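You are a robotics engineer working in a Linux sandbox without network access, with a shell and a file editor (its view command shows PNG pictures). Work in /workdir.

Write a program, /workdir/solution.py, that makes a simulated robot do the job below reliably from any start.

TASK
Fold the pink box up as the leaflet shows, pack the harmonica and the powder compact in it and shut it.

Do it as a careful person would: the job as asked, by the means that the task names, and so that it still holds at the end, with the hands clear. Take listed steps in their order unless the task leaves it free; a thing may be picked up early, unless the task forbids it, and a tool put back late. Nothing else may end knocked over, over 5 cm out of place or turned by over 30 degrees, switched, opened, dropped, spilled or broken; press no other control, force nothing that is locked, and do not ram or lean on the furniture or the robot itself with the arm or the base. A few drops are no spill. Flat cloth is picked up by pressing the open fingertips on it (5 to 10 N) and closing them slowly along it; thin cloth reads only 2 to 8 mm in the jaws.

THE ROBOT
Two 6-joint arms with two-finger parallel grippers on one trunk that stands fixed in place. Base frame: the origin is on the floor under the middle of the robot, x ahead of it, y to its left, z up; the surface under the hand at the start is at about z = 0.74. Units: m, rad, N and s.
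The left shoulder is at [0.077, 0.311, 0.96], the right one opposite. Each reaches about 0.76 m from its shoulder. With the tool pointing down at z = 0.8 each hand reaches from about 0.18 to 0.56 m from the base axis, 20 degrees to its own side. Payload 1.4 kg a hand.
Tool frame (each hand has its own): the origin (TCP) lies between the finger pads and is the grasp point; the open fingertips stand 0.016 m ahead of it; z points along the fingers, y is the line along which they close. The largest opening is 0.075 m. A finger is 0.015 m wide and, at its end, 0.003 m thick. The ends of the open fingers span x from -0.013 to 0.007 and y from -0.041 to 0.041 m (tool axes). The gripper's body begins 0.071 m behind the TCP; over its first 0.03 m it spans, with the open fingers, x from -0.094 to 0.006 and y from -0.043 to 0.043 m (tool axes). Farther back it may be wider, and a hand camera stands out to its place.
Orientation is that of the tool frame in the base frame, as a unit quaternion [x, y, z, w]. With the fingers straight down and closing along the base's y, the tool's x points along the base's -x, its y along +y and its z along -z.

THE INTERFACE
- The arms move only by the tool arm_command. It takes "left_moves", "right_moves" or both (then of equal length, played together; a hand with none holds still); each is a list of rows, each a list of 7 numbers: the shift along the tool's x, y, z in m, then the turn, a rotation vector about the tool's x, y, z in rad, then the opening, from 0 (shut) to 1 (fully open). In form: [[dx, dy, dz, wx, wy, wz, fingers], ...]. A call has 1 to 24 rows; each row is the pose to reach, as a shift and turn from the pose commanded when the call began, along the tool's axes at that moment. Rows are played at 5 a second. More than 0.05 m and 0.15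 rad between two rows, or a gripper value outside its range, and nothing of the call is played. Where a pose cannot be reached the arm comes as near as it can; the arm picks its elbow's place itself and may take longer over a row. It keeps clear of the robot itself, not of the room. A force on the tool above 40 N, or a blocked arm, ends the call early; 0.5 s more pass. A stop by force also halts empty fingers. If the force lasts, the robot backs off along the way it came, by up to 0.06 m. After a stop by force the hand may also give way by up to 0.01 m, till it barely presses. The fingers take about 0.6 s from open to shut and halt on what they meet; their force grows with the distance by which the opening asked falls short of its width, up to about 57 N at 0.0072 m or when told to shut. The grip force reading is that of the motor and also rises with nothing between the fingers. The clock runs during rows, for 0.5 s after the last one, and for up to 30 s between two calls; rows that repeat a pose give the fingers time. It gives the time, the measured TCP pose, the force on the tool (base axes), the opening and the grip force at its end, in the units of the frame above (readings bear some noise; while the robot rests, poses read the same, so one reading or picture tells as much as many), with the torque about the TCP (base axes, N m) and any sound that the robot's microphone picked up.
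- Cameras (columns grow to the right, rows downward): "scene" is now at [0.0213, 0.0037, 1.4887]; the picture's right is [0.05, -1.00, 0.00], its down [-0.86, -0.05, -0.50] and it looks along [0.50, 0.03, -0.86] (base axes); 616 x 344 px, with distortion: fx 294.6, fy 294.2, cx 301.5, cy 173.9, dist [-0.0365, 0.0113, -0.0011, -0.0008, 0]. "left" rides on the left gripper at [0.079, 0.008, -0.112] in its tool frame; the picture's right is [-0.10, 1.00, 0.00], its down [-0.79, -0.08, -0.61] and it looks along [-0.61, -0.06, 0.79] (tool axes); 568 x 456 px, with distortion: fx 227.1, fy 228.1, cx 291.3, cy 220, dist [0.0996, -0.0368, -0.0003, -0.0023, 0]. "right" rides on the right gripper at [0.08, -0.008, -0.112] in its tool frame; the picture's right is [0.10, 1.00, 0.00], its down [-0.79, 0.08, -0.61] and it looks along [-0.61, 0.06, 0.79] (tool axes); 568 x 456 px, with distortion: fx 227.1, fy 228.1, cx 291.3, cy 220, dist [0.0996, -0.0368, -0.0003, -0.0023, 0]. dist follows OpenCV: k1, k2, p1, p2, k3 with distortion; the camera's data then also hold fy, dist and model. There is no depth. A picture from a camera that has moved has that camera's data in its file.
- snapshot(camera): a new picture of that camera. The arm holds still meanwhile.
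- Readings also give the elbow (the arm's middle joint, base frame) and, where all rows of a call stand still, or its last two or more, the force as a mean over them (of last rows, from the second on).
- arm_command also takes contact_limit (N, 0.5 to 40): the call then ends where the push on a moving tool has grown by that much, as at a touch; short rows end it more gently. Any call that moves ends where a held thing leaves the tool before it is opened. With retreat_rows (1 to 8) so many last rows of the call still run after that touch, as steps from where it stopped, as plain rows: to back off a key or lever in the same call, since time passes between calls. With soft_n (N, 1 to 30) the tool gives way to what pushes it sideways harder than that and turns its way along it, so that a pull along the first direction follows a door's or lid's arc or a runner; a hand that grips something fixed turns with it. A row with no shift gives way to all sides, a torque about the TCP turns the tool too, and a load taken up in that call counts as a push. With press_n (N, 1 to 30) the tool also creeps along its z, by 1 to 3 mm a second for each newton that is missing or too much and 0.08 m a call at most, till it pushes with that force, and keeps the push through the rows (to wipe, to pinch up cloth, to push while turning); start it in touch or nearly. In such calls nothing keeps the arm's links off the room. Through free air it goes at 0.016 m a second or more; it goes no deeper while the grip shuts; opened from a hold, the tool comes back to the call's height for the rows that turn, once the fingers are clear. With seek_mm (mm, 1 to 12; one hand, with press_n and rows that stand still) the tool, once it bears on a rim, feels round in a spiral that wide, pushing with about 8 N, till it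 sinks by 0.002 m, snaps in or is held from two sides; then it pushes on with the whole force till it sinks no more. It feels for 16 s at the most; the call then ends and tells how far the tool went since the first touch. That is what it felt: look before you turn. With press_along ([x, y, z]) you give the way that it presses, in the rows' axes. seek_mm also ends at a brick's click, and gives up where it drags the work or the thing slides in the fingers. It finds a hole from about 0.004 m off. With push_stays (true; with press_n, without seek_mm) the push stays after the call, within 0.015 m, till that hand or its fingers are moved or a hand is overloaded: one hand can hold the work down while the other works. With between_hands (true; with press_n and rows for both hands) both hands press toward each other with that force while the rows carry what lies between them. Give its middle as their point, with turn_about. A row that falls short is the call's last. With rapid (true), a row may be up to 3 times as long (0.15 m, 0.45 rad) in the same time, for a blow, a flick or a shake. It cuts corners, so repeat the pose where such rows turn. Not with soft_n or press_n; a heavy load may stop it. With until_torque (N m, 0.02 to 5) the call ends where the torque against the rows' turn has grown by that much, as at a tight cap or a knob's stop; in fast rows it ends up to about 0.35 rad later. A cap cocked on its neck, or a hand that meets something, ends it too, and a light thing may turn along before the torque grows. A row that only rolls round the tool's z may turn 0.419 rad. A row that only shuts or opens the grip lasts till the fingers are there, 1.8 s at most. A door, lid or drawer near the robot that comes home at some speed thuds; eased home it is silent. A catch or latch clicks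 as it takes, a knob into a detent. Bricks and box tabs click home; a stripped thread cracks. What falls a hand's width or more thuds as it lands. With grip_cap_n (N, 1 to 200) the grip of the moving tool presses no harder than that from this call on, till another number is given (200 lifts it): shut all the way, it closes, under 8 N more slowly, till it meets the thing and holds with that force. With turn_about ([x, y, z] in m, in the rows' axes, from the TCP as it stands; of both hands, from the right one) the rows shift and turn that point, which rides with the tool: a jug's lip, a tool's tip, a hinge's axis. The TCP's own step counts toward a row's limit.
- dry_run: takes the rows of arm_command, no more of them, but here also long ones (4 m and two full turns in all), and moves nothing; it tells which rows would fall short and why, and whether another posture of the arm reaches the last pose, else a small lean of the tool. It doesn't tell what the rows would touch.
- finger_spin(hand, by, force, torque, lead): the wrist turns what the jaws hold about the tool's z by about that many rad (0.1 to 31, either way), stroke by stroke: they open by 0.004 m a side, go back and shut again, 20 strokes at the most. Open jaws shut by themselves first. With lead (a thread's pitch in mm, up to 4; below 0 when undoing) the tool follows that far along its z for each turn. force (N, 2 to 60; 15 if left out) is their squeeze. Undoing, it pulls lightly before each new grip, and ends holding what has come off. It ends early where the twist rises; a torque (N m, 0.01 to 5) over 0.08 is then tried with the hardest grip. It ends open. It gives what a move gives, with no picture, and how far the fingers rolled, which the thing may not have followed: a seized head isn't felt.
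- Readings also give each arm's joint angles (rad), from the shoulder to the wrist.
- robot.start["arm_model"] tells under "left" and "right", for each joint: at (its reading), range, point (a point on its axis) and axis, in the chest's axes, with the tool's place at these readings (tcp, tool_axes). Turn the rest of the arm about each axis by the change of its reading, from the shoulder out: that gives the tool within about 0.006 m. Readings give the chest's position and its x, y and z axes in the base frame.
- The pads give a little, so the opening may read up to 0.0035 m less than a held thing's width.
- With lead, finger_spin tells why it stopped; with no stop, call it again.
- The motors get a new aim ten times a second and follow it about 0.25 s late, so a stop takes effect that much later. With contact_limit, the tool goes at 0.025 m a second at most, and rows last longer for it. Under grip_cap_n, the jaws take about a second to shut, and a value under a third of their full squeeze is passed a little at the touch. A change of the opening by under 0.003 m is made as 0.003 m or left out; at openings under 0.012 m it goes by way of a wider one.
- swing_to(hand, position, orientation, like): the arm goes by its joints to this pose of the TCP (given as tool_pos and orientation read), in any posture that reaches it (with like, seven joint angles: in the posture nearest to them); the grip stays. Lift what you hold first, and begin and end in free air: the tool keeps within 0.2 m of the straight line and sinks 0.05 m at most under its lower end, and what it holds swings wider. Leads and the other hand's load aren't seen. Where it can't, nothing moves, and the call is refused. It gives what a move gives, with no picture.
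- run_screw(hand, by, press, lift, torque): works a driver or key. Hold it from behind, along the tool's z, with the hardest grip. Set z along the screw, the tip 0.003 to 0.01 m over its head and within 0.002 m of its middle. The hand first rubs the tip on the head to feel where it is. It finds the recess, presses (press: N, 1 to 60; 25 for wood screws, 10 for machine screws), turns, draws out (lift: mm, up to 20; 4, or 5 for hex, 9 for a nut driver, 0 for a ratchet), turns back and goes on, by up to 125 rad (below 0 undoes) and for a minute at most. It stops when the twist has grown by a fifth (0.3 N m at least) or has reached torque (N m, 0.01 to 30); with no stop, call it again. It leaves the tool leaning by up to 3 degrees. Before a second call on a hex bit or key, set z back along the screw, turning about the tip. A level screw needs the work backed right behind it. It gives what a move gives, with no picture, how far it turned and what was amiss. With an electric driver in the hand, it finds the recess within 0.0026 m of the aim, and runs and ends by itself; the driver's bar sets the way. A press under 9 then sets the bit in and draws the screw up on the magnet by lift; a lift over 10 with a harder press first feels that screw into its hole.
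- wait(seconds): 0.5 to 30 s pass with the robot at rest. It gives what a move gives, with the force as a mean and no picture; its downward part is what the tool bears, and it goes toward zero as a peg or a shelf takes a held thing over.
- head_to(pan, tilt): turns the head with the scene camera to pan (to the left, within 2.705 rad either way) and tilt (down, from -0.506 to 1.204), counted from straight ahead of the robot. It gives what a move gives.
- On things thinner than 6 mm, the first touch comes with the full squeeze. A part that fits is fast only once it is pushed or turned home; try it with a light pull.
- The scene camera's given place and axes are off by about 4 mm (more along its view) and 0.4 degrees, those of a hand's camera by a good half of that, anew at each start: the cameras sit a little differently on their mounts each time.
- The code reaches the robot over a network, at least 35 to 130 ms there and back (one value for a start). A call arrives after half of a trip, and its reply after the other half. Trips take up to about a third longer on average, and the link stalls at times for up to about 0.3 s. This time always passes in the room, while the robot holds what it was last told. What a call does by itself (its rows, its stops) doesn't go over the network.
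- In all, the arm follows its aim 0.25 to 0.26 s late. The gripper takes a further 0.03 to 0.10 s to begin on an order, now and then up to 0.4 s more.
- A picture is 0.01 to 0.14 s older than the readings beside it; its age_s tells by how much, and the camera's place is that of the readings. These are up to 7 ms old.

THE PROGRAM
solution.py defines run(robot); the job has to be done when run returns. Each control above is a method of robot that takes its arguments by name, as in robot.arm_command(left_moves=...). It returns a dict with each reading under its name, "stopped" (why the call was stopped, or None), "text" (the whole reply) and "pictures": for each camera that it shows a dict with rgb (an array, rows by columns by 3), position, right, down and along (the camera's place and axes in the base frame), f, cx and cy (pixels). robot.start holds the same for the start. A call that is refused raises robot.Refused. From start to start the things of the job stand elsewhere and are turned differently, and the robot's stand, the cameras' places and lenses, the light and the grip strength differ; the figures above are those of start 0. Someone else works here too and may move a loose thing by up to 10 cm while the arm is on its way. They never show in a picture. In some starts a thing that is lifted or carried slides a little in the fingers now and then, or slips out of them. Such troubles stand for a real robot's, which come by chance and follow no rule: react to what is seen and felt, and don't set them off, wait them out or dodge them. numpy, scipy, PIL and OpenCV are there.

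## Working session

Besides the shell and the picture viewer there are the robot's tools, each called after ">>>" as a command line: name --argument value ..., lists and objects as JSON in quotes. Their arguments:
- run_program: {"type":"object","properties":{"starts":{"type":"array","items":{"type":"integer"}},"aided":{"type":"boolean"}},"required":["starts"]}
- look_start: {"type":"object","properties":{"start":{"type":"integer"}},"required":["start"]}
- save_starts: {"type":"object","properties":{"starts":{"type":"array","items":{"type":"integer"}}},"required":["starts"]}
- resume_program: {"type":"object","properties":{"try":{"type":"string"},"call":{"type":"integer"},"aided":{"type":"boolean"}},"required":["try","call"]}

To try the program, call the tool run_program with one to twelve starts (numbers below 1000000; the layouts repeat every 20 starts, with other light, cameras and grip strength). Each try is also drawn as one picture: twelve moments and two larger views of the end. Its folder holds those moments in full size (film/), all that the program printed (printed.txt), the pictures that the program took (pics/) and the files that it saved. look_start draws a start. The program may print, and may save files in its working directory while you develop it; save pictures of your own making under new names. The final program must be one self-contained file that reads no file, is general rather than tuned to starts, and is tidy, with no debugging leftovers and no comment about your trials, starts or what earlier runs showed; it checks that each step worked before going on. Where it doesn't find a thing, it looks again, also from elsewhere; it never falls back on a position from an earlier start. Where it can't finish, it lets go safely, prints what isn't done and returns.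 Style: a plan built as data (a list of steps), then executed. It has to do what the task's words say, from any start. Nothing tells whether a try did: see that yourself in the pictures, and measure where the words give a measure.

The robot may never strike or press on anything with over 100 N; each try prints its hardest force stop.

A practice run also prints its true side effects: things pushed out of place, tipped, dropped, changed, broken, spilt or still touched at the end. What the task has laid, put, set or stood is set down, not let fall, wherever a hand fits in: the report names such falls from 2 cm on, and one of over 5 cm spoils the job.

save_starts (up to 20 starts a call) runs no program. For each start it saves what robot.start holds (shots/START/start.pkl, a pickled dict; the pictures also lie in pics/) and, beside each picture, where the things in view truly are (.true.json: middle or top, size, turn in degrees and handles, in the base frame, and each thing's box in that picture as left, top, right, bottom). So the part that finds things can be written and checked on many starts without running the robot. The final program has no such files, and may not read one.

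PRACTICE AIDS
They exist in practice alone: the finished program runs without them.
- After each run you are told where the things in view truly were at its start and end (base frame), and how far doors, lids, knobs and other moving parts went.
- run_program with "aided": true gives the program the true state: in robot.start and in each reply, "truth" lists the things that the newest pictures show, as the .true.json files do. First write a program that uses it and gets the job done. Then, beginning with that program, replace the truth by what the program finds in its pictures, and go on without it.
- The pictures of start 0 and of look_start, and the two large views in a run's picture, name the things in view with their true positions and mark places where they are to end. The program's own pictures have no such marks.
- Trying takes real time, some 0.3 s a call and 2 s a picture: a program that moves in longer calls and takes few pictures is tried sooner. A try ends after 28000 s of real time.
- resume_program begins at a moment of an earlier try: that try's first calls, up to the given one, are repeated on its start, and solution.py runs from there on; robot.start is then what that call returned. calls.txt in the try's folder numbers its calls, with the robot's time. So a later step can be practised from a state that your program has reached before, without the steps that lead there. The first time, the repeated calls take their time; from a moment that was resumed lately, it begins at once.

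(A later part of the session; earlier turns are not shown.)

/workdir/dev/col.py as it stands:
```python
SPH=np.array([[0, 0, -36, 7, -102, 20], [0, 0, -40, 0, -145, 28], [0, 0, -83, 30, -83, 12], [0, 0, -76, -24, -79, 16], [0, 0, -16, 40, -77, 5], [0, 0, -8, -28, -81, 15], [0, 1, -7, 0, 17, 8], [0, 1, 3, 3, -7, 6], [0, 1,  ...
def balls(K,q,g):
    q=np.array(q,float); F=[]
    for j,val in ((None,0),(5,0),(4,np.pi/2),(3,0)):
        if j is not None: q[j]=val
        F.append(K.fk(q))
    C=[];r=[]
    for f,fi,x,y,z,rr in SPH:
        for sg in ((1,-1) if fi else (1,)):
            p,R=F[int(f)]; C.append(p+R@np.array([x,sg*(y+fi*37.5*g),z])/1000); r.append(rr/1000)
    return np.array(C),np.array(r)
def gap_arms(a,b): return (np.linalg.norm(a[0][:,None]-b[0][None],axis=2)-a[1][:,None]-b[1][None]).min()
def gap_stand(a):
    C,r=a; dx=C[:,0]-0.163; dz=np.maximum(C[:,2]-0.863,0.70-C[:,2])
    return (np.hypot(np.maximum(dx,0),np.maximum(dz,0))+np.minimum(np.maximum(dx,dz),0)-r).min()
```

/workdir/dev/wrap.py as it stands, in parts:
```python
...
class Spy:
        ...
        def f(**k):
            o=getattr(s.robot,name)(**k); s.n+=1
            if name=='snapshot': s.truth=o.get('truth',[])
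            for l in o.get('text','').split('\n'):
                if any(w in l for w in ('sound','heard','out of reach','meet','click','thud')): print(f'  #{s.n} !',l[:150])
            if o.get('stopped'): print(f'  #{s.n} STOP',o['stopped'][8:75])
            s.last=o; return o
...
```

```bash
cd /workdir && cat src/i_lid.py dev/wrap.py dev/x4.py dev/y2.py dev/mk.sh
```

```text
# ---------------------------------------------------------------- the lid

def front_grip(gap=0.0, press=0.0):
    """Astride the double front wall; the push bears on the floor of the box."""
    return Pose((30, -33, 28), frame(-UP, V), gap, (0, 40, TIP), -press * UP)


def hold_front(job, hand):
    """Pinches the double front wall and presses the box onto the table."""
    around = front_grip(gap=50)
    job.hands.travel(hand, around.shifted(120 * UP))
    job.hands.move(hand, around.shifted(60 * UP))
    job.check(hand)
    job.hands.move(hand, around, mm=14)
    job.hands.move(hand, front_grip(), rest=2)
    if not 6 < job.hands.gap(hand) < 13:
        raise Trouble("the jaws missed the front wall")
    job.hands.move(hand, front_grip(press=18))


def slide_held(job, hand, goal):
    """Slides the box to (x, y, yaw) by the wall that a hand holds."""
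    grip = job.hands.pose(hand, front_grip().point).but(gap=0)
    B, centre = job.belief.box()
    shift, twist = B.T @ (np.r_[goal[:2], TABLE] - centre) * 1000, turn(UP, goal[2] - job.belief.mean[2])
    end = grip.but(at=twist @ grip.at + shift, axes=twist @ grip.axes)
    job.hands.move(hand, grip, end, mm=10, degrees=2.5, rest=1)
    job.hands.move(hand, end.but(push=-18 * UP))
    job.belief.reset(PART["box"], goal, (0.01, 0.01, 0.08))
    job.look("scene", 16)


def raise_lid(job, hand):
    """Lifts the back wall and the lid by a wing, which turns between the lightly shut jaws."""
    def grip(back, gap=0.0, lift=0.0):
        angles = {**job.belief.angles(), "back": back, "lid": 0.03 * back, "wing-": 97}
        slant = np.radians(0.95 * back)
        pose = on_panel(angles, "wing-", (-115, 205), (np.cos(slant), -np.sin(slant)), 1, gap)
        return pose.but(push=lift * leaning(-V, 165 - back))

    job.hands.travel(hand, grip(0, 40).shifted(80 * UP))
    job.hands.move(hand, grip(0, 40).shifted(35 * UP))
    job.check(hand)
    job.hands.move(hand, grip(0, 40), mm=14)
    job.hands.move(hand, grip(0), rest=4, grip_cap_n=16)
    where(job, hand, 'pinch'); peek(job)
    job.hands.move(hand, *[grip(back, 0, 2.5) for back in range(0, 65, 16)], mm=14, rest=1)
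    held = job.hands.gap(hand) > 0.8
    where(job, hand, 'lift'); peek(job)
    job.hands.move(hand, grip(50, 0, 1), grip(32), mm=14)
    job.hands.move(hand, grip(32, 30), back_off(grip(32, 30), 70), mm=14, grip_cap_n=200)
    if not held:
        raise Trouble("the wing slipped from the jaws")
    job.expect("back", 24, 6)
    job.hands.park(hand)
    job.check("scene")


def on_lid(back, lid, lean, ahead=0.0, down=0.0):
    """The shut fingertips on the lid's outer face, pushing toward the front and down."""
    R, t = panel_poses({**dict.fromkeys(CREASES, 0), "back": back, "lid": lid})["lid"]
    return Pose(R @ (15, 246, -1.5) + t, frame(leaning(-V, lean), V), 0, push=-ahead * V - down * UP)


def tip_lid(job, hand):
    """Pushes the back wall upright and the lid over, till the wings are about to go in."""
    start = on_lid(job.angle("back"), 0, 55).shifted((0, 12, -12))
    job.hands.travel(hand, start.shifted((0, 40, 80)))
    job.hands.move(hand, start.shifted((0, 40, 10)), start)
    where(job, hand, 'start'); peek(job)
    job.hands.move(hand, on_lid(45, 2, 55, 0.4, -0.3), on_lid(60, 3, 55, 1.2, -0.5), on_lid(75, 4, 55, 1.8, -0.3), on_lid(90, 9, 55, 2.3, 0.5),
                   on_lid(90, 20, 52, 2.6, 1.5), on_lid(90, 28, 50, 2.3, 2.2), mm=14, rest=1)
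    where(job, hand, 'tip'); peek(job)


def brace(lean, gap, height, ahead=1.3):
    """The outer fingertip against the front wall, the inner one clear of it."""
    return Pose((30, -78, height), frame(leaning(V, lean), V), gap, (0, -gap / 2, TIP), ahead * V)


def shut_lid(job, hand):
    """Lowers the lid while the other hand braces the box and tucks the flap in, and presses it home."""
    hands, helper, braced = job.hands, OTHER[hand], brace(55, 27, 47)
    hands.move(helper, brace(0, 10, 28).but(gap=0))
    hands.move(helper, brace(0, 10, 28), brace(0, 22, 34), brace(10, 27, 45), braced, mm=6, degrees=5)
    where(job, helper, 'brace', braced.point); peek(job)
    halfway = on_lid(90, 50, 48, 1.6, 2)
    hands.move(hand, on_lid(90, 37, 50, 2.1, 1.6), halfway, mm=6, rest=1); where(job, hand, 'down'); peek(job)
    sag = hands.pose(hand).at - halfway.at
    slid = (hands.pose(helper, braced.point).at - braced.at) * V

    def lowered(lid, lean, ahead, down):
        pose = on_lid(90, lid, lean, ahead, down)
        return pose.but(at=pose.at + slid - sag * UP)

    tuck = Pose(slid + (25, -59, 84), braced.axes, 0, push=V)
    hands.move(hand, lowered(58, 47, 1.2, 2.2), mm=6)
    hands.move(helper, back_off(braced, 34), tuck.shifted(-32 * V), mm=10)
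    hands.move(hand, lowered(66, 46, 1.1, 2.4), mm=6, rest=1); where(job, hand, 'down'); peek(job)
    hands.move(helper, tuck, mm=5, rest=1); where(job, helper, 'tuck'); peek(job)
    hands.move(hand, lowered(76, 44, 1.5, 3), mm=5, rest=1); where(job, hand, 'down'); peek(job)
    hands.move(helper, tuck.shifted((0, -50, 10))); peek(job)
    hands.move(hand, lowered(88, 40, 1.5, 4), mm=5, rest=1); where(job, hand, 'down'); peek(job)
    hands.move(hand, on_lid(90, 90, 40, 2, 12), rest=2); where(job, hand, 'press'); peek(job)
    hands.move(hand, on_lid(90, 90, 40), on_lid(90, 90, 40).shifted(60 * UP), mm=8); peek(job)
    hands.park(helper)
    hands.park(hand); peek(job)

# ================================================================ DEV WRAPPER
import pickle, glob, time, traceback
exec(open('/workdir/dev/col.py').read().replace('K.fk(q)','K(q)'))
np.set_printoptions(precision=1, suppress=True, linewidth=200, legacy='1.25')
MOCK=globals().get('MOCK',False)
TRUE={'side+':'right side','side-':'left side','front ear+':'right front ear','front ear-':'left front ear','back ear+':'right back ear','back ear-':'left back ear','front':'front wall','rim':'wall top','inner':'inner wall','back':'back wall','lid':'lid','flap':'lid flap','wing+':'right lid wing','wing-':'left lid wing'}
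BRIEF={n:n.replace('front ear','fe').replace('back ear','be').replace('side','s').replace('wing','w') for n in TRUE}
class Spy:
    def __init__(s,robot,n=0): s.robot=robot; s.start=robot.start; s.Refused=robot.Refused; s.n=n; s.truth=robot.start.get('truth',[]); s.log=[]
    def __getattr__(s,name):
        def f(**k):
            o=getattr(s.robot,name)(**k); s.n+=1
            if name=='snapshot': s.truth=o.get('truth',[])
            for l in o.get('text','').split('\n'):
                if any(w in l for w in ('sound','heard','out of reach','meet','click','thud')): print(f'  #{s.n} !',l[:150])
            if o.get('stopped'): print(f'  #{s.n} STOP',o['stopped'][8:75])
            s.last=o; return o
        return f
def true_state(truth):
    a={}; box=None
    for t in truth:
        if t['name']=='pink box': box=t
        for n,tn in TRUE.items():
            if t['name']=='pink box '+tn: a[n]=t['now']
    return box,a
def tell(job,tag='',est=True):
    box,a=true_state(job.robot.truth); b=job.belief; e=b.angles(); s=f'#{job.robot.n} {tag}'
    if box: s+=f" box({box['centre'][0]*1000:.0f},{box['centre'][1]*1000:.0f},{box['yaw']:.0f}"+(f",tilt{box['tilt']}" if box['tilt'] else '')+')'
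    if box and est: s+=' err'+str((b.mean[:3]-[*box['centre'][:2],np.radians(box['yaw'])])*[1000,1000,57.3])
    old=job.__dict__.setdefault('told',{})
    for n in a:
        if abs(a[n]-old.get(n,0))>1.5 or est and abs(a[n]-e[n])>4: s+=f' {BRIEF[n]}={a[n]:.0f}'+(f'/{e[n]:.0f}' if est else ''); old[n]=a[n]
    print(s)
def peek(job,tag='',cam='scene'):
    if not MOCK: job.robot.snapshot(camera=cam); tell(job,tag,False)
def where(job,h,tag='',point=(0,0,16)):
    H=job.hands; p=H.pose(h,point); g=H.pose(h,point,H.goal[h])
    if not MOCK: print(f'#{job.robot.n} {tag} {h[0]} at',p.at,'off',p.at-g.at,'F',job.belief.box()[0].T@H.reading[h+'_force'],f"gap {H.gap(h):.1f} g{H.reading[h+'_grip_force']:.0f}")
QUIET=False
_see=Belief.see
def see(self,camera,view,q,widest,guesses=({},)):
    prior=(self.mean.copy(),self.cov.copy()); ag=_see(self,camera,view,q,widest,guesses)
    JOB.robot.log.append(dict(n=JOB.robot.n,camera=camera,q=q,prior=prior,mean=self.mean.copy(),agree=ag,widest=widest,guesses=guesses,pic=JOB.robot.last['pictures'][camera],truth=JOB.robot.truth))
    if not QUIET or not len(ag): tell(JOB,f'{camera[0]}{self.quality}'+('' if len(ag) else ' REJECTED'))
    return ag
Belief.see=see
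def hand_points(g):
    P=[(x,s*(g/2+t),z) for s in(-1,1) for z in(8,0,-15,-30,-42) for x in(6,np.interp(-z,[-16,15,30,42],[-6,-35,-55,-94])) for t in(0,3+(16-z)*.364*(x>0))]
    return np.array(P+[(x,y,z) for x in(6,-94) for y in(-43,43) for z in(-55,-100)]+[(x,y,z) for x in(62,100) for y in(-21,21) for z in(-100,-130)],float)
WORST={}
def check(H,hand,path):
    def bl(h,q,g): return balls(lambda q:H.arms[h].pose(q,H.belief.flaw(h))[::-1],q,g/75)
    o=bl(OTHER[hand],H.goal[OTHER[hand]],H.opening[OTHER[hand]])
    for q,load,g in path:
        b=bl(hand,q,g); bc=bl(hand,q+load/STIFFNESS,g); R,p=H.arms[hand].pose(q,H.belief.flaw(hand)); arm=H.arms[hand]; c=q+load/STIFFNESS
        for k,v in(('arms',min(gap_arms(b,o),gap_arms(bc,o))*1000),('stand',min(gap_stand(b),gap_stand(bc))*1000),('table',min((hand_points(g)@R.T)[:,2].min()+(p[2]-TABLE)*1000+8,(b[0][-7:,2]-b[1][-7:]-TABLE).min()*1000)),('limit',min((c-arm.low).min(),(arm.high-c).min())*573)):
            WORST[k]=min(WORST.get(k,999),round(v))
if MOCK:
    _play=Hands.play
    def play(self,hand,path,**k): check(self,hand,path); return _play(self,hand,path,**k)
    Hands.play=play
    _solve=Hands.solve
    def solve(self,hand,pose,seed=None):
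        r=_solve(self,hand,pose,seed); WORST['miss']=min(WORST.get('miss',999),-round(r[2])); return r
    Hands.solve=solve
    Hands.gap=lambda s,h:s.reading[h+"_finger_gap"]*1000+9
    Job.picture=lambda s,c:None
    Job.look=lambda s,c,*a,**k:setattr(s,'view',None) or np.arange(len(EDGE_PANEL))
    Belief.see=lambda *a:np.arange(len(EDGE_PANEL)); Belief.see_fingertips=lambda *a:None
    def search(self,view): t=true_state(JOB.robot.truth)[0]; self.mean[:3]=[*t['centre'][:2],np.radians(t['yaw'])]; return True
    Belief.search_box=search
def save_state(job,i):
    H=job.hands
    pickle.dump(dict(i=i,start=job.first,mean=job.belief.mean,cov=job.belief.cov,H={k:getattr(H,k) for k in('aim','goal','load','way','trim','opening','reading')},
        job={k:v for k,v in job.__dict__.items() if k not in('robot','belief','hands','view','first')}),open(f'state_{job.robot.n}.pkl','wb'))
def dev_run(robot,plan,resume=None,first=None):
    global JOB
    spy=Spy(robot); i0=0
    if resume and not MOCK:
        S=pickle.load(open(f'/workdir/runs/{resume[0]}/state_{resume[1]}.pkl','rb')); spy.start=S['start']; spy.n=resume[1]; i0=S['i'] if first is None else first
    JOB=job=Job(spy); job.first=spy.start
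    if resume and not MOCK:
        job.belief.mean,job.belief.cov=S['mean'],S['cov']; job.hands.__dict__.update(S['H']); job.__dict__.update(S['job'])
    try:
        for i in range(i0,len(plan)):
            what,step,*args=plan[i]; WORST.clear()
            if not MOCK: print(f'== {i} {what} @{spy.n} t={job.hands.reading["clock"]}'); save_state(job,i)
            try: step(job,*args)
            except Trouble as e:
                if not MOCK: raise
                print('  ',i,what,e)
            if MOCK: bad={k:v for k,v in WORST.items() if v<{'miss':-1}.get(k,10)}; bad and print('  ',i,what,bad)
        if not MOCK: print(f'== end @{spy.n} t={job.hands.reading["clock"]}'); save_state(job,len(plan))
    except Exception as e:
        print('FAILED in',what,repr(e),WORST if MOCK else '')
        if not isinstance(e,Trouble): print(traceback.format_exc()[-700:])
    if not MOCK: pickle.dump(spy.log,open('looks.pkl','wb'))
TRACE=None
_move=Hands.move
def move(self,hand,*poses,**k):
    _move(self,hand,*poses,**k)
    if TRACE is not None and not MOCK:
        where(JOB,hand,'',poses[-1].point)
        if TRACE: peek(JOB,'',hand if TRACE=='hand' else TRACE)
Hands.move=move
def trace(job,mode):
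    global TRACE; TRACE=mode
def stepwise(job,cam='hand'):
    """every pose of a move becomes its own traced move"""
    def move(self,hand,*poses,**k):
        for p in poses:
            _move(self,hand,p,**k); where(JOB,hand,'',p.point)
            if cam: peek(JOB,'',hand if cam=='hand' else cam)
    if not MOCK: Hands.move=move
park=lambda j,h:j.hands.park(h)
PLAN=[("find",find_box),('drag',drag,'left',(0.370,0.01,np.radians(20))),
 ('pin',pin,'right',(0,-118),frame(leaning(V,26),V)),('s-',fold_lying,'left',Crease('side-',40,U),PRESS_SIDE),('s+',fold_lying,'left',Crease('side+',45,U),PRESS_SIDE),('park',park,'left'),('unpin',unpin,'right'),
 ('pry',lift_edge,'right',Crease('inner',-20,V)),('park',park,'right'),
 ('pin',pin,'left',(35,255),frame(-UP,V)),('fe+',fold_ear,'right','front ear+',1,-0.25),('fe-',fold_ear,'right','front ear-',1,-0.2),('park',park,'right'),('unpin',unpin,'left'),
 ('pin',pin,'right',(-10,-124),frame(leaning(V,24),V)),('be-',flatten_ear,'left','back ear-'),('be+',flatten_ear,'left','back ear+'),('unpin',unpin,'right'),
 ('hold',hold_side,'left'),('raise',raise_front,'right'),('roll',roll_in,'right'),('go',let_go,'right'),('go',let_go,'left')]
def test(job,hand):
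    H=job.hands; H.reading=job.robot.wait(seconds=0.5); H.start_from_reading('right'); 
    H.goal[hand]=H.joints(hand); H.load[hand]*=0
    H.aim={h:tuple(a) for h,a in pickle.load(open('/tmp/aim.pkl','rb')).items()} if 0 else H.aim
def go(job,hand):
    hands,helper,braced=job.hands,'right',brace(55,27,47)
    hands.move(helper, brace(0, 10, 28).but(gap=0))
    hands.move(helper, brace(0, 10, 28), brace(0, 22, 34), brace(10, 27, 45), braced, mm=6, degrees=5)
    halfway = on_lid(90, 50, 48, 1.6, 2)
    hands.move(hand, on_lid(90, 37, 50, 2.1, 1.6), halfway, mm=6, rest=1)
    sag = hands.pose(hand).at - halfway.at
    slid = (hands.pose(helper, braced.point).at - braced.at) * V
    def lowered(lid, lean, ahead, down):
        pose = on_lid(90, lid, lean, ahead, down)
        return pose.but(at=pose.at + slid - sag * UP)
    tuck = Pose(slid + (25, -63, 84), braced.axes, 0, push=V)
    hands.move(hand, lowered(58, 47, 1.2, 2.2), mm=6)
    hands.move(helper, back_off(braced, 34), tuck.shifted(-32 * V), mm=10)
    hands.move(hand, lowered(66, 46, 1.1, 2.4), mm=6, rest=1)
    hands.move(helper, tuck, mm=5, rest=1)
    hands.move(hand, lowered(76, 44, 1.5, 3), mm=5, rest=1)
    hands.move(helper, tuck.shifted((0, -50, 10)))
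    hands.move(hand, on_lid(90, 90, 40, 2, 8), mm=5, rest=1); peek(job,'down')
def hold(job,hand):
    hands=job.hands
    for _ in range(3): job.robot.wait(seconds=30)
    hands.move(hand, on_lid(90, 90, 40), on_lid(90, 90, 40).shifted(60 * UP), mm=8); peek(job,'after 90s')
    job.robot.wait(seconds=20); peek(job,'later')
def front(job,hand):
    hands=job.hands; p=Pose((10,-62,63),frame(leaning(-V,25),V),0)
    hands.move(hand,p.shifted((0,10,70)),p.shifted((0,3,30)),p.but(push=-8*UP),mm=6); peek(job)
    hands.move(hand,p.but(push=-26*UP),rest=3); where(job,hand); peek(job)
    hands.move(hand,p,p.shifted(70*UP),mm=8); peek(job,'after press')
def run(robot): dev_run(robot,[('go',go,'left'),('hold',hold,'left'),('front',front,'left')],('071_start10',334),0)
#!/bin/bash
cd /workdir; cat src/*.py dev/wrap.py "$@" > solution.py
```

```bash
cd /workdir && ls start0/pics v | head -60 && python3 -c "
import json
t=json.load(open('shots/0/pics/000_scene.true.json')) if __import__('os').path.exists('shots/0/pics/000_scene.true.json') else None
print(json.dumps(t)[:5000])
"; ls shots/0 shots/0/pics; ls runs | tail -8; ls runs/072_start10
```

```text
start0/pics:
000_left.json
000_left.png
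000_right.json
000_right.png
000_scene.json
000_scene.png

v:
14.png
17.png
a.png
all0.png
all1.png
leaf.png
{"time_s": 0.0, "things": [{"name": "pink box", "centre": [0.389, -0.023, 0.741], "size": [0.163, 0.153, 0.003], "yaw": 36.0, "tilt": 0, "foot_top_z": [0.74, 0.743], "box": [278, 164, 355, 235]}, {"name": "harmonica", "centre": [0.61, 0.224, 0.749], "size": [0.102, 0.027, 0.019], "yaw": -73.0, "tilt": 0, "foot_top_z": [0.74, 0.759], "box": [225, 123, 257, 136]}, {"name": "pink box inside", "top": [0.388, -0.022, 0.743], "size": [0.136, 0.116], "yaw": 36.0}, {"name": "powder compact", "centre": [0.628, -0.155, 0.748], "size": [0.056, 0.056, 0.017], "yaw": -79.0, "tilt": 0, "foot_top_z": [0.74, 0.757], "box": [350, 125, 354, 137]}, {"name": "cedar ring", "centre": [0.385, 0.505, 0.79], "size": [0.048, 0.048, 0.016], "yaw": -81.0, "tilt": 0, "foot_top_z": [0.782, 0.798], "box": [114, 171, 134, 189]}, {"name": "folded orange t-shirt", "centre": [0.386, 0.51, 0.771], "size": [0.189, 0.229, 0.021], "yaw": -89.0, "tilt": 0, "foot_top_z": [0.761, 0.782], "box": [83, 150, 168, 221]}, {"name": "pink box left side", "centre": [0.299, -0.089, 0.741], "moves": "turns", "axis": [-0.59, 0.81, 0.0], "pivot": [0.323, -0.071, 0.741], "now": 0.0, "shut_open": [90.0, 0.0], "box": [310, 206, 368, 253]}, {"name": "folded red t-shirt", "centre": [0.385, 0.502, 0.75], "size": [0.189, 0.229, 0.021], "yaw": -91.0, "tilt": 0, "foot_top_z": [0.738, 0.762], "box": [89, 163, 173, 227]}, {"name": "pink box left front ear", "centre": [0.36, -0.171, 0.741], "handles": [[0.383, -0.183, 0.741]], "moves": "turns", "axis": [-0.81, -0.59, 0.0], "pivot": [0.342, -0.148, 0.741], "now": -0.0, "shut_open": [90.0, 0.0], "box": [355, 197, 381, 222]}, {"name": "pink box left back ear", "centre": [0.239, -0.006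, 0.741], "handles": [[0.235, 0.019, 0.741]], "moves": "turns", "axis": [0.81, 0.59, 0.0], "pivot": [0.256, -0.03, 0.741], "now": 0.0, "shut_open": [90.0, 0.0], "box": [292, 235, 323, 261]}, {"name": "pink box front wall", "centre": [0.452, -0.109, 0.741], "moves": "turns", "axis": [-0.81, -0.59, 0.0], "pivot": [0.434, -0.085, 0.741], "now": -0.0, "shut_open": [90.0, 0.0], "box": [322, 155, 372, 205]}, {"name": "pink box wall top", "centre": [0.471, -0.135, 0.741], "moves": "turns", "axis": [-0.81, -0.59, 0.0], "pivot": [0.469, -0.133, 0.741], "now": -0.0, "shut_open": [90.0, 0.0], "box": [338, 155, 373, 194]}, {"name": "pink box inner wall", "centre": [0.49, -0.162, 0.741], "handles": [[0.503, -0.179, 0.741]], "moves": "turns", "axis": [-0.81, -0.59, 0.0], "pivot": [0.473, -0.138, 0.741], "now": -0.0, "shut_open": [90.0, 0.0], "box": [340, 148, 387, 193]}, {"name": "pink box back wall", "centre": [0.327, 0.063, 0.741], "moves": "turns", "axis": [0.81, 0.59, 0.0], "pivot": [0.344, 0.039, 0.741], "now": -0.0, "shut_open": [90.0, 0.0], "box": [260, 188, 309, 247]}, {"name": "pink box lid flap", "centre": [0.21, 0.222, 0.741], "handles": [[0.2, 0.237, 0.741]], "moves": "turns", "axis": [0.81, 0.59, 0.0], "pivot": [0.225, 0.202, 0.741], "now": 0.0, "shut_open": [90.0, 0.0], "box": [199, 227, 234, 264]}, {"name": "pink box right side", "centre": [0.479, 0.043, 0.741], "moves": "turns", "axis": [0.59, -0.81, 0.0], "pivot": [0.455, 0.025, 0.741], "now": -0.0, "shut_open": [90.0, 0.0], "box": [269, 151, 321, 188]}]}
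shots/0:
pics
start.pkl

shots/0/pics:
000_left.json
000_left.png
000_left.true.json
000_right.json
000_right.png
000_right.true.json
000_scene.json
000_scene.png
000_scene.true.json
065_start10
066_start10
067_start10
068_start10
069_start10
070_start10
071_start10
072_start10
calls.txt
film
film.png
looks.pkl
pics
printed.txt
solution.py
state_334.pkl
state_345.pkl
state_352.pkl
state_358.pkl
```

View /workdir/start0/pics/000_scene.png

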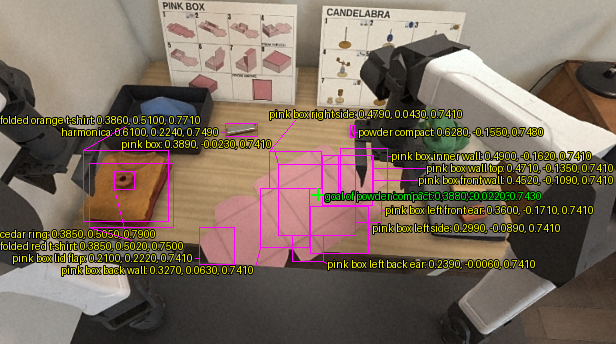

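View /workdir/v/leaf.png

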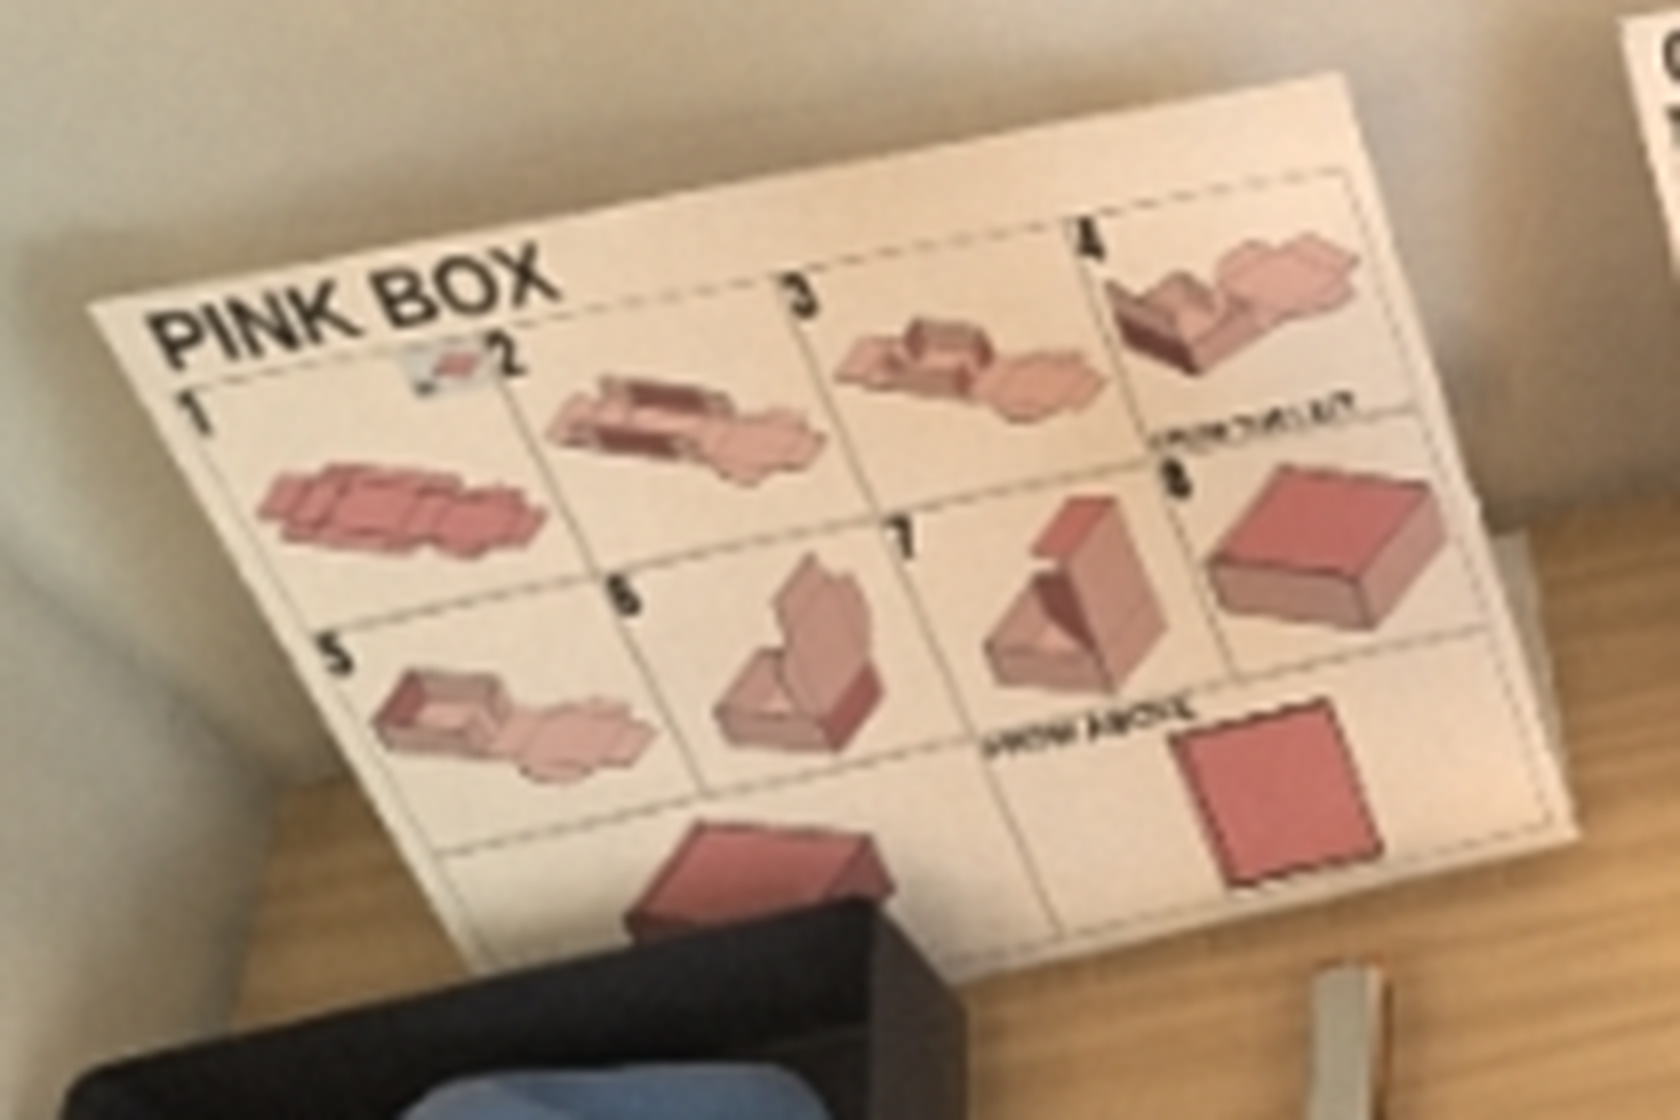

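```bash
cd /workdir && cat runs/072_start10/printed.txt; ls runs/072_start10/pics runs/072_start10/film; cat dev/show.py; cat runs/071_start10/printed.txt
```

```text
== 0 go @334 t=554.9
#345 down box(374,-58,-5) lid=93 flap=104
== 1 hold @345 t=574.8
#350 after 90s box(375,-64,-5) lid=68 flap=99 back=85 be+=90
#352 later box(375,-64,-5)
== 2 front @352 t=669.5
#354  box(374,-67,-6) lid=93 flap=101 back=90 be-=92
#355  l at [  7.5 -49.5  55.4] off [-2.5 12.5 -7.6] F [-2.2  2.3 18.7] gap 0.0 g39
#356  box(374,-67,-6)
#358 after press box(375,-71,-6) flap=99 lid=70 back=86 be-=89
== end @358 t=700.8
runs/072_start10/film:
00_544s.png
01_555s.png
02_575s.png
03_606s.png
04_667s.png
05_670s.png
06_670s.png
07_690s.png
08_694s.png
09_697s.png
10_701s.png
11_701s.png

runs/072_start10/pics:
397_scene.json
397_scene.png
408_scene.json
408_scene.png
415_scene.json
415_scene.png
417_scene.json
417_scene.png
419_scene.json
419_scene.png
421_scene.json
421_scene.png
423_scene.json
423_scene.png
import sys,glob,os
from PIL import Image
run=sorted(glob.glob('/workdir/runs/'+(sys.argv[1] if sys.argv[1]!='-' else '')+'*'))[-1]
fs={int(os.path.basename(f).split('_')[0]):f for f in sorted(glob.glob(run+'/pics/*.png'))}
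if len(sys.argv)<3: print(run,[os.path.basename(f)[:-4] for f in fs.values()]); sys.exit()
ims=[]
for a in sys.argv[2:]:
    a,*crop=a.split(':'); f=fs[int(a)]
    im=Image.open(f).convert('RGB')
    if crop: im=im.crop(tuple(map(int,crop[0].split(','))))
    elif 'scene' in f: im=im.crop((170,70,430,265))
    else: im=im.crop((40,0,528,366))
    ims.append(im.resize((480,int(480*im.height/im.width)),Image.LANCZOS))
n=len(ims); c=min(n,3) if n!=4 else 2; h=max(i.height for i in ims)
W=Image.new('RGB',(480*c,h*((n+c-1)//c)))
for i,im in enumerate(ims): W.paste(im,(480*(i%c),h*(i//c)))
W.save('/workdir/v/a.png')
== 0 tip @328 t=543.9
#330 start l at [ 21.3 259.5  47.4] off [6.3 8.7 9. ] F [2.2 5.4 2.5] gap 0.0 g39
#331  box(372,-53,-5) lid=-1
#333 tip l at [ 12.9  28.8 151.5] off [-2.1  0.8 -7.8] F [-3.9  2.9  1.2] gap 0.0 g39
#334  box(372,-53,-5) lid=29 back=90
== 1 shut @334 t=554.9
#336 brace r at [ 29.3 -76.2  45.3] off [-0.7  1.8 -1.7] F [ 0.4 -1.4  3. ] gap 27.5 g0
#337  box(374,-52,-4,tilt1)
#338 down l at [ 14.   -2.5 122.6] off [ -1.    2.7 -11.3] F [-1.7  2.6  0.6] gap 0.0 g39
#339  box(374,-53,-4) lid=54
#342 down l at [ 13.5 -15.8 109.9] off [-1.5  4.4 -9.8] F [-2.9  2.8  2.2] gap 0.0 g40
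#343  box(374,-58,-5) lid=63
#344 tuck r at [ 24.1 -56.5  82.3] off [-0.9  0.7 -1.7] F [ 5.  -1.7 -1.7] gap 0.0 g39
#345  box(374,-58,-5) flap=116
#346 down l at [ 12.9 -22.5  92.8] off [-2.1  4.5 -9.1] F [-4.4  3.3  2.1] gap 0.0 g39
#347  box(374,-58,-4) lid=73 flap=129
#349  box(374,-58,-5) flap=100
#350 down l at [ 10.8 -24.1  63.6] off [ -4.2   6.6 -15.7] F [-2.9  2.2  2.1] gap 0.0 g39
#351  box(374,-57,-5) lid=91
#352 press l at [ 10.9 -23.   57.6] off [-4.1  9.7 -6.6] F [-5.5  6.  14.6] gap 0.0 g38
#353  box(373,-57,-4) lid=93 flap=103
#355  box(374,-63,-5) lid=68 flap=99 back=85
#358  box(375,-62,-6)
== end @358 t=586.4
```

```bash
cd /workdir && python3 - <<'E'
from PIL import Image
import glob
fs=sorted(glob.glob('runs/072_start10/film/*.png'))
print([ (f[-12:],Image.open(f).size) for f in fs])
E
python3 dev/show.py 072 408 415 419 423
```

```text
[('/00_544s.png', (640, 400)), ('/01_555s.png', (640, 400)), ('/02_575s.png', (640, 400)), ('/03_606s.png', (640, 400)), ('/04_667s.png', (640, 400)), ('/05_670s.png', (640, 400)), ('/06_670s.png', (640, 400)), ('/07_690s.png', (640, 400)), ('/08_694s.png', (640, 400)), ('/09_697s.png', (640, 400)), ('/10_701s.png', (640, 400)), ('/11_701s.png', (640, 400))]
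```

View /workdir/v/a.png

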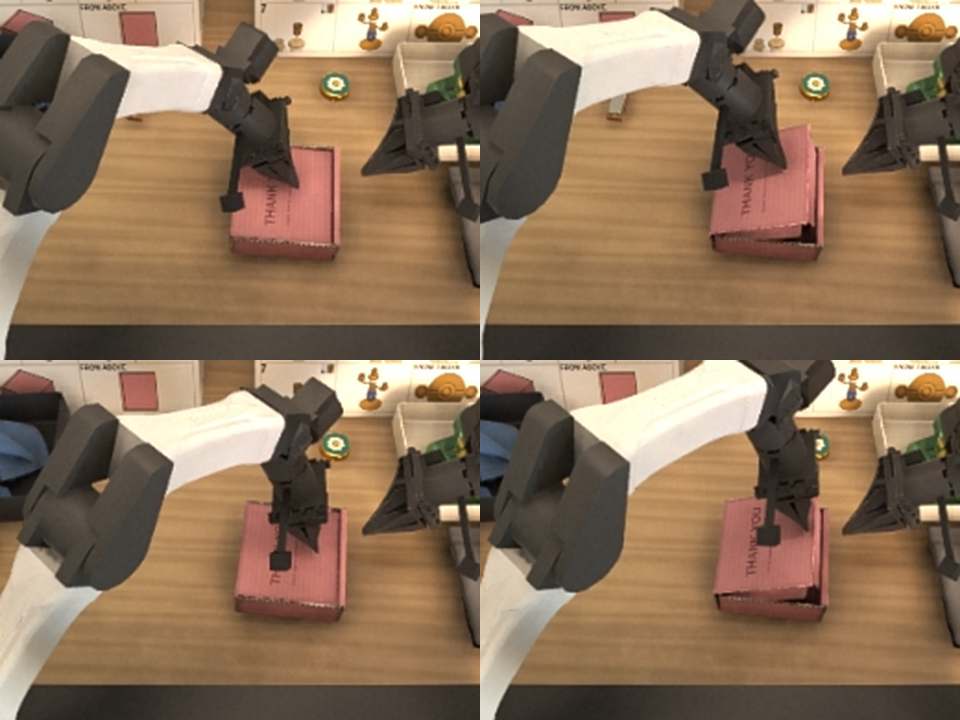

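```bash
cd /workdir && cat runs/070_start10/printed.txt | cut -c1-150; cat runs/068_start10/printed.txt | cut -c1-150; sed -n '/^PLAN=/,$p' runs/070_start10/solution.py | tail -8; cat dev/feas.py
```

```text
== 0 flap @285 t=472.5
#288 l(91, 182) box(372,-51,-4) err[-1.8 -4.  -0.8] w-=96/88 w+=97/88
#291 grip l at [-41.1 299.5   0.4] off [-1.1  3.3 -0.7] F [ 1.  -2.  24.9] gap 64.0 g14
#292 tilt l at [-41.8 262.6   0.2] off [-1.8  0.1 -2.8] F [-2.2  1.  26.9] gap 57.8 g8
#293  box(372,-51,-4) flap=31
#298 grip l at [-40.  299.5   0.5] off [-0.   3.3 -0.6] F [ 0.6 -2.1 25.4] gap 62.8 g15
#299 tilt l at [-40.5 263.3  -0.4] off [-0.5  0.8 -3.4] F [-2.8  1.7 26.2] gap 54.0 g8
#300  box(372,-51,-4) flap=41
#304 l(78, 169) box(372,-51,-4) err[-1.2 -5.  -1.1] flap=16/16 w-=96/88 w+=97/88
#315 l(83, 188) box(372,-53,-4) err[-0.8 -4.  -1.2] flap=99/88 w-=96/88 w+=97/88
== 1 raise @316 t=521.6
#319 l(107, 260) box(372,-53,-4) err[-2.9 -5.1 -0.9] w-=96/88 flap=99/89 w+=97/88
#321 pinch l at [-73.9 203.7  34.3] off [-1.5 -1.3 -4.9] F [-1.3  1.8  1.3] gap 2.5 g17
#322  box(372,-53,-4)
#323 lift l at [-73.9  97.6 127.1] off [-1.5  1.2 -6. ] F [-3.1  6.  -3.3] gap 2.5 g18
#324  box(371,-54,-4,tilt1) inner=93 rim=87 lid=-4 back=64
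#328 s(197, 301) box(372,-53,-5) err[ 0.5 -7.2  0.6] inner=93/98 rim=87/82 back=18/18 flap=99/89 w+=97/88
== 2 tip @328 t=543.9
#330 start l at [-12.9 254.7  35.6] off [-2.9  3.9 -2.8] F [ 2.2  2.6 -1.8] gap 0.0 g39
#331  box(372,-53,-5) lid=-1
#333 tip l at [-11.7  28.7 152.8] off [-1.7  0.6 -6.5] F [-3.8  1.5  1. ] gap 0.0 g40
#334  box(372,-53,-5) lid=29 back=90
== 3 shut @334 t=554.8
#336 brace r at [ 29.6 -74.   49. ] off [-0.4  4.   0. ] F [0.8 0.3 2.3] gap 27.5 g0
#337  box(374,-51,0,tilt1)
#338 down l at [-10.5  16.4 142.3] off [-0.5  3.1 -8.1] F [-2.8  2.2  0.7] gap 0.0 g40
#339  box(374,-51,0) lid=38
#340 down l at [-10.    4.4 131.9] off [-0.   2.9 -8.9] F [-3.3  2.3  1. ] gap 0.0 g39
#341  box(374,-51,0) lid=48
#342 down l at [-10.5  -7.1 115.3] off [ -0.5   4.1 -11.2] F [-2.1  3.   0.7] gap 0.0 g40
#343  box(373,-52,1) lid=59
#344 down l at [-10.  -13.5 108.9] off [ 0.   5.9 -4.6] F [-3.6  4.3  3.8] gap 0.0 g39
#345  box(373,-55,2) lid=63
#346 down l at [ -7.8 -24.7 101.5] off [ 2.2  4.1 10.9] F [-3.6  5.5  8.3] gap 0.0 g39
#347  box(374,-63,2) lid=67 flap=102
#349  box(373,-75,-2) lid=73 flap=50 back=87
#350 down l at [ -9.  -30.3  64.9] off [1.  2.4 0.7] F [-1.6  3.7  6.8] gap 0.0 g39
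#351  box(372,-64,0) lid=92 flap=-29 be+=90
#352 press l at [ -9.1 -29.2  60.2] off [ 0.9  3.5 -4. ] F [-1.1  3.  11.9] gap 0.0 g39
#353  box(372,-64,0) lid=94 flap=-57
#355  box(372,-66,0) lid=67 flap=-9 back=85
#358  box(373,-66,0)
== end @358 t=582.8
== 1 w+ @248 t=414.1
#251 l(106, 268) box(374,-48,-6) err[-0.3 -5.2 -0.1] w-=96/88
#254 grip l at [ 95.6 226.4   0.7] off [ 1.4  0.4 -0.4] F [-5.9  1.5 24.9] gap 66.0 g15
#255 tilt l at [ 57.8 227.9  -1.8] off [-2.7  1.9 -4.8] F [ 1.3 -1.5 19.6] gap 50.0 g0
#256  box(374,-48,-6) w+=10
#261 grip l at [ 96. 225.  -0.] off [ 1.8 -1.  -1.1] F [ 0.5 -2.1 26.5] gap 63.5 g14
#262 tilt l at [ 56.5 226.3  -1.6] off [-4.   0.3 -4.6] F [ 2.2  0.2 22.9] gap 56.0 g9
#263  box(374,-48,-6) w+=41
#268 grip l at [ 95.1 225.    0.2] off [ 0.9 -1.  -0.8] F [-4.2 -0.2 25.7] gap 62.5 g15
#269 tilt l at [ 55.8 226.8  -1.1] off [-4.7  0.8 -4.1] F [ 1.2 -0.6 21.3] gap 55.0 g6
#270  box(374,-49,-6) w+=48 rim=85
#274 l(90, 271) box(374,-49,-6) err[-0.6 -4.2 -0.2] w+=20/19 w-=96/88
#284 l(120, 273) box(372,-51,-4) err[-0.9 -2.8 -0.2] w+=97/88 w-=96/88
== 2 flap @285 t=472.5
#288 l(94, 160) box(372,-51,-4) err[ 0.3 -3.6 -0.6] w-=96/88 w+=97/88
#291 grip l at [ -2.5 300.4   0.4] off [-2.5  4.2 -0.7] F [-1.  -3.3 26.2] gap 64.0 g11
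#292 tilt l at [ -2.7 261.8   0.6] off [-2.7 -0.7 -2.4] F [-9.1  2.7 28.7] gap 57.5 g4
#293  box(372,-51,-4) flap=32
#298 grip l at [ -0.8 298.9   0.4] off [-0.8  2.7 -0.7] F [ 1.9 -2.4 25.4] gap 64.0 g10
#299 tilt l at [ -0.9 260.1   0.5] off [-0.9 -2.4 -2.5] F [-4.   1.2 27.5] gap 58.0 g8
#300  box(372,-51,-4) flap=42 w+=88
#304 l(73, 144) box(372,-51,-4) err[ 0.2 -4.3 -0.7] flap=16/17 w-=96/88 w+=86/89
#314 l(115, 189) box(372,-53,-5) err[ 0.4 -4.4 -0.2] flap=98/88 w-=96/89
== 3 raise @315 t=518.7
#318 l(144, 301) box(372,-53,-5) err[-0.8 -4.9  0.1] w-=96/89 flap=98/88
#320 pinch l at [-78.7 207.8  37. ] off [-1.1  2.8 -4.5] F [1.8 0.7 0.4] gap 2.5 g17
#321  box(372,-53,-4) w-=90
#322 lift l at [-79.4  88.8 131.3] off [-1.9  3.8 -3.6] F [-4.2  8.1 -1.8] gap 2.5 g18
#323  box(371,-54,-4,tilt1) inner=94 rim=87 back=66
#327 s(253, 318) box(371,-54,-4) err[ 1.  -5.6  0.3] inner=94/98 rim=87/82 back=19/20 flap=98/88
== 4 tip @327 t=543.0
#329 start l at [ -2.8 251.5  41.7] off [-2.8  2.5 -2.3] F [ 3.7  2.5 -3. ] gap 0.0 g40
#330  box(371,-54,-4)
#331 tip l at [ -3.4  28.6 152.1] off [-3.4  0.5 -7.2] F [-6.1  2.9  0.9] gap 0.0 g39
#332  box(371,-54,-4) lid=28 back=90
== 5 go @332 t=553.2
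== 6 shut @335 t=559.2
#337  box(366,-190,-3) lid=12 back=52
#338 down l at [ -4.1  15.8 136.6] off [ -4.1   2.6 -13.9] F [-3.9  2.5  0.5] gap 0.0 g39
#339  box(366,-195,-3)
#340 down l at [ -3.4   5.3 125.9] off [ -3.4   3.9 -14.9] F [-7.   2.5  0.7] gap 0.0 g40
#341  box(366,-202,-3)
#342 down l at [ -2.3  -5.4 109.7] off [ -2.3   5.8 -16.8] F [-3.7  1.3 -0.2] gap 0.0 g39
#343  box(366,-206,-3)
#344 down l at [ -1.  -12.7  98.5] off [ -1.    6.7 -15.1] F [-3.8  2.3  1. ] gap 0.0 g40
#345  box(365,-215,-3) back=50
#347 guide r at [ -1.8 -56.3  80.2] off [-1.8  3.7  0.2] F [ 0.  -0.3  1.6] gap 0.0 g39
#348  box(365,-216,-3)
#349 down l at [  0.3 -19.8  78.9] off [  0.3   8.9 -11.7] F [-4.8  3.4  3. ] gap 0.0 g40
#350  box(366,-250,-3) back=41
#352  box(366,-250,-3)
#353 down l at [ -0.9 -16.9  43.6] off [ -0.9  15.8 -20.6] F [-2.9  4.1  2.8] gap 0.0 g39
#354  box(363,-284,-3,tilt1) flap=104 back=28
#355 press l at [-7.3  1.4 11.3] off [ -7.3  34.1 -52.9] F [0.2 2.7 3. ] gap 0.0 g40
#356  box(359,-295,-2,tilt1) lid=9 flap=113 back=20
#358  box(358,-297,-2) flap=99 back=36
#361  box(358,-297,-2)
== end @361 t=589.0
PLAN=[("find",find_box),('drag',drag,'left',(0.370,0.01,np.radians(20))),
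 ('pin',pin,'right',(0,-118),frame(leaning(V,26),V)),('s-',fold_lying,'left',Crease('side-',40,U),PRESS_SIDE),('s+',fold_lying,'left',Crease('side+',45,U),PRESS_SIDE),('park',park,'left'),('unpin',unpin,'right'),
 ('pry',lift_edge,'right',Crease('inner',-20,V)),('park',park,'right'),
 ('pin',pin,'left',(35,255),frame(-UP,V)),('fe+',fold_ear,'right','front ear+',1,-0.25),('fe-',fold_ear,'right','front ear-',1,-0.2),('park',park,'right'),('unpin',unpin,'left'),
 ('pin',pin,'right',(-10,-124),frame(leaning(V,24),V)),('be-',flatten_ear,'left','back ear-'),('be+',flatten_ear,'left','back ear+'),('unpin',unpin,'right'),
 ('hold',hold_side,'left'),('raise',raise_front,'right'),('roll',roll_in,'right'),('go',let_go,'right'),('go',let_go,'left')]
LID=[('flap',fold_lying,'left',Crease('flap',-40,V),PRESS_WING),('raise',raise_lid,'left'),('tip',tip_lid,'left'),('shut',shut_lid,'left')]
def run(robot): dev_run(robot,LID,('068_start10',285),0)
"""python3 dev/feas.py x,y,yaw ... [steps=a:b] [v] : runs PLAN of solution.py kinematically at these box poses"""
import sys,types,os,itertools; sys.path.insert(0,'/workdir/dev')
from mock import *
os.makedirs('/tmp/mock',exist_ok=True); os.chdir('/tmp/mock')
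M=types.ModuleType('sol'); sys.modules['sol']=M; G=M.__dict__; G['MOCK']=True
exec(compile(open('/workdir/solution.py').read().replace('miss > 15','False'),'/workdir/solution.py','exec'),G)
VERB='v' in sys.argv; LIM={'miss':-2,'table':4,'limit':-10,'arms':25,'stand':15}
_s=G['Hands'].solve; BAD=[]
def solve(self,h,pose,seed=None):
    r=_s(self,h,pose,seed)
    if r[2]>3: BAD.append((round(r[2]),h[0],np.round(pose.at),np.round(pose.axes[:,2],2).tolist(),np.round(r[0],2).tolist()))
    return r
G['Hands'].solve=solve
def go(pose,plan=None,angles={}):
    job=G['JOB']=G['Job'](G['Spy'](Mock(17,G))); job.belief.mean[:3]=[pose[0]/1000,pose[1]/1000,np.radians(pose[2])]
    for n,a in angles.items(): job.belief.mean[G['FOLD'][n]]=a
    for h in('left','right'): job.hands.park(h)
    out=[]
    for i,(what,step,*args) in enumerate(plan or G['PLAN'][1:]):
        G['WORST'].clear(); BAD.clear()
        try: step(job,*args)
        except G['Trouble'] as e: G['WORST']['T'+str(e)[:20]]=-99
        bad={k:v for k,v in G['WORST'].items() if v<LIM.get(k,0)}; out.append((what,bad))
        if VERB and BAD: print('    ',what,len(BAD),*max(BAD,key=lambda b:b[0]))
    return out
def show(pose,out): print(pose,' | '.join(f"{w} "+','.join(f'{k[0]}{v}' for k,v in b.items()) for w,b in out if b))
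if __name__=='__main__':
    for a in sys.argv[1:]:
        if ',' in a:
            for p in itertools.product(*[map(float,x.split('/')) for x in a.split(',')]): show(p,go(p))
```

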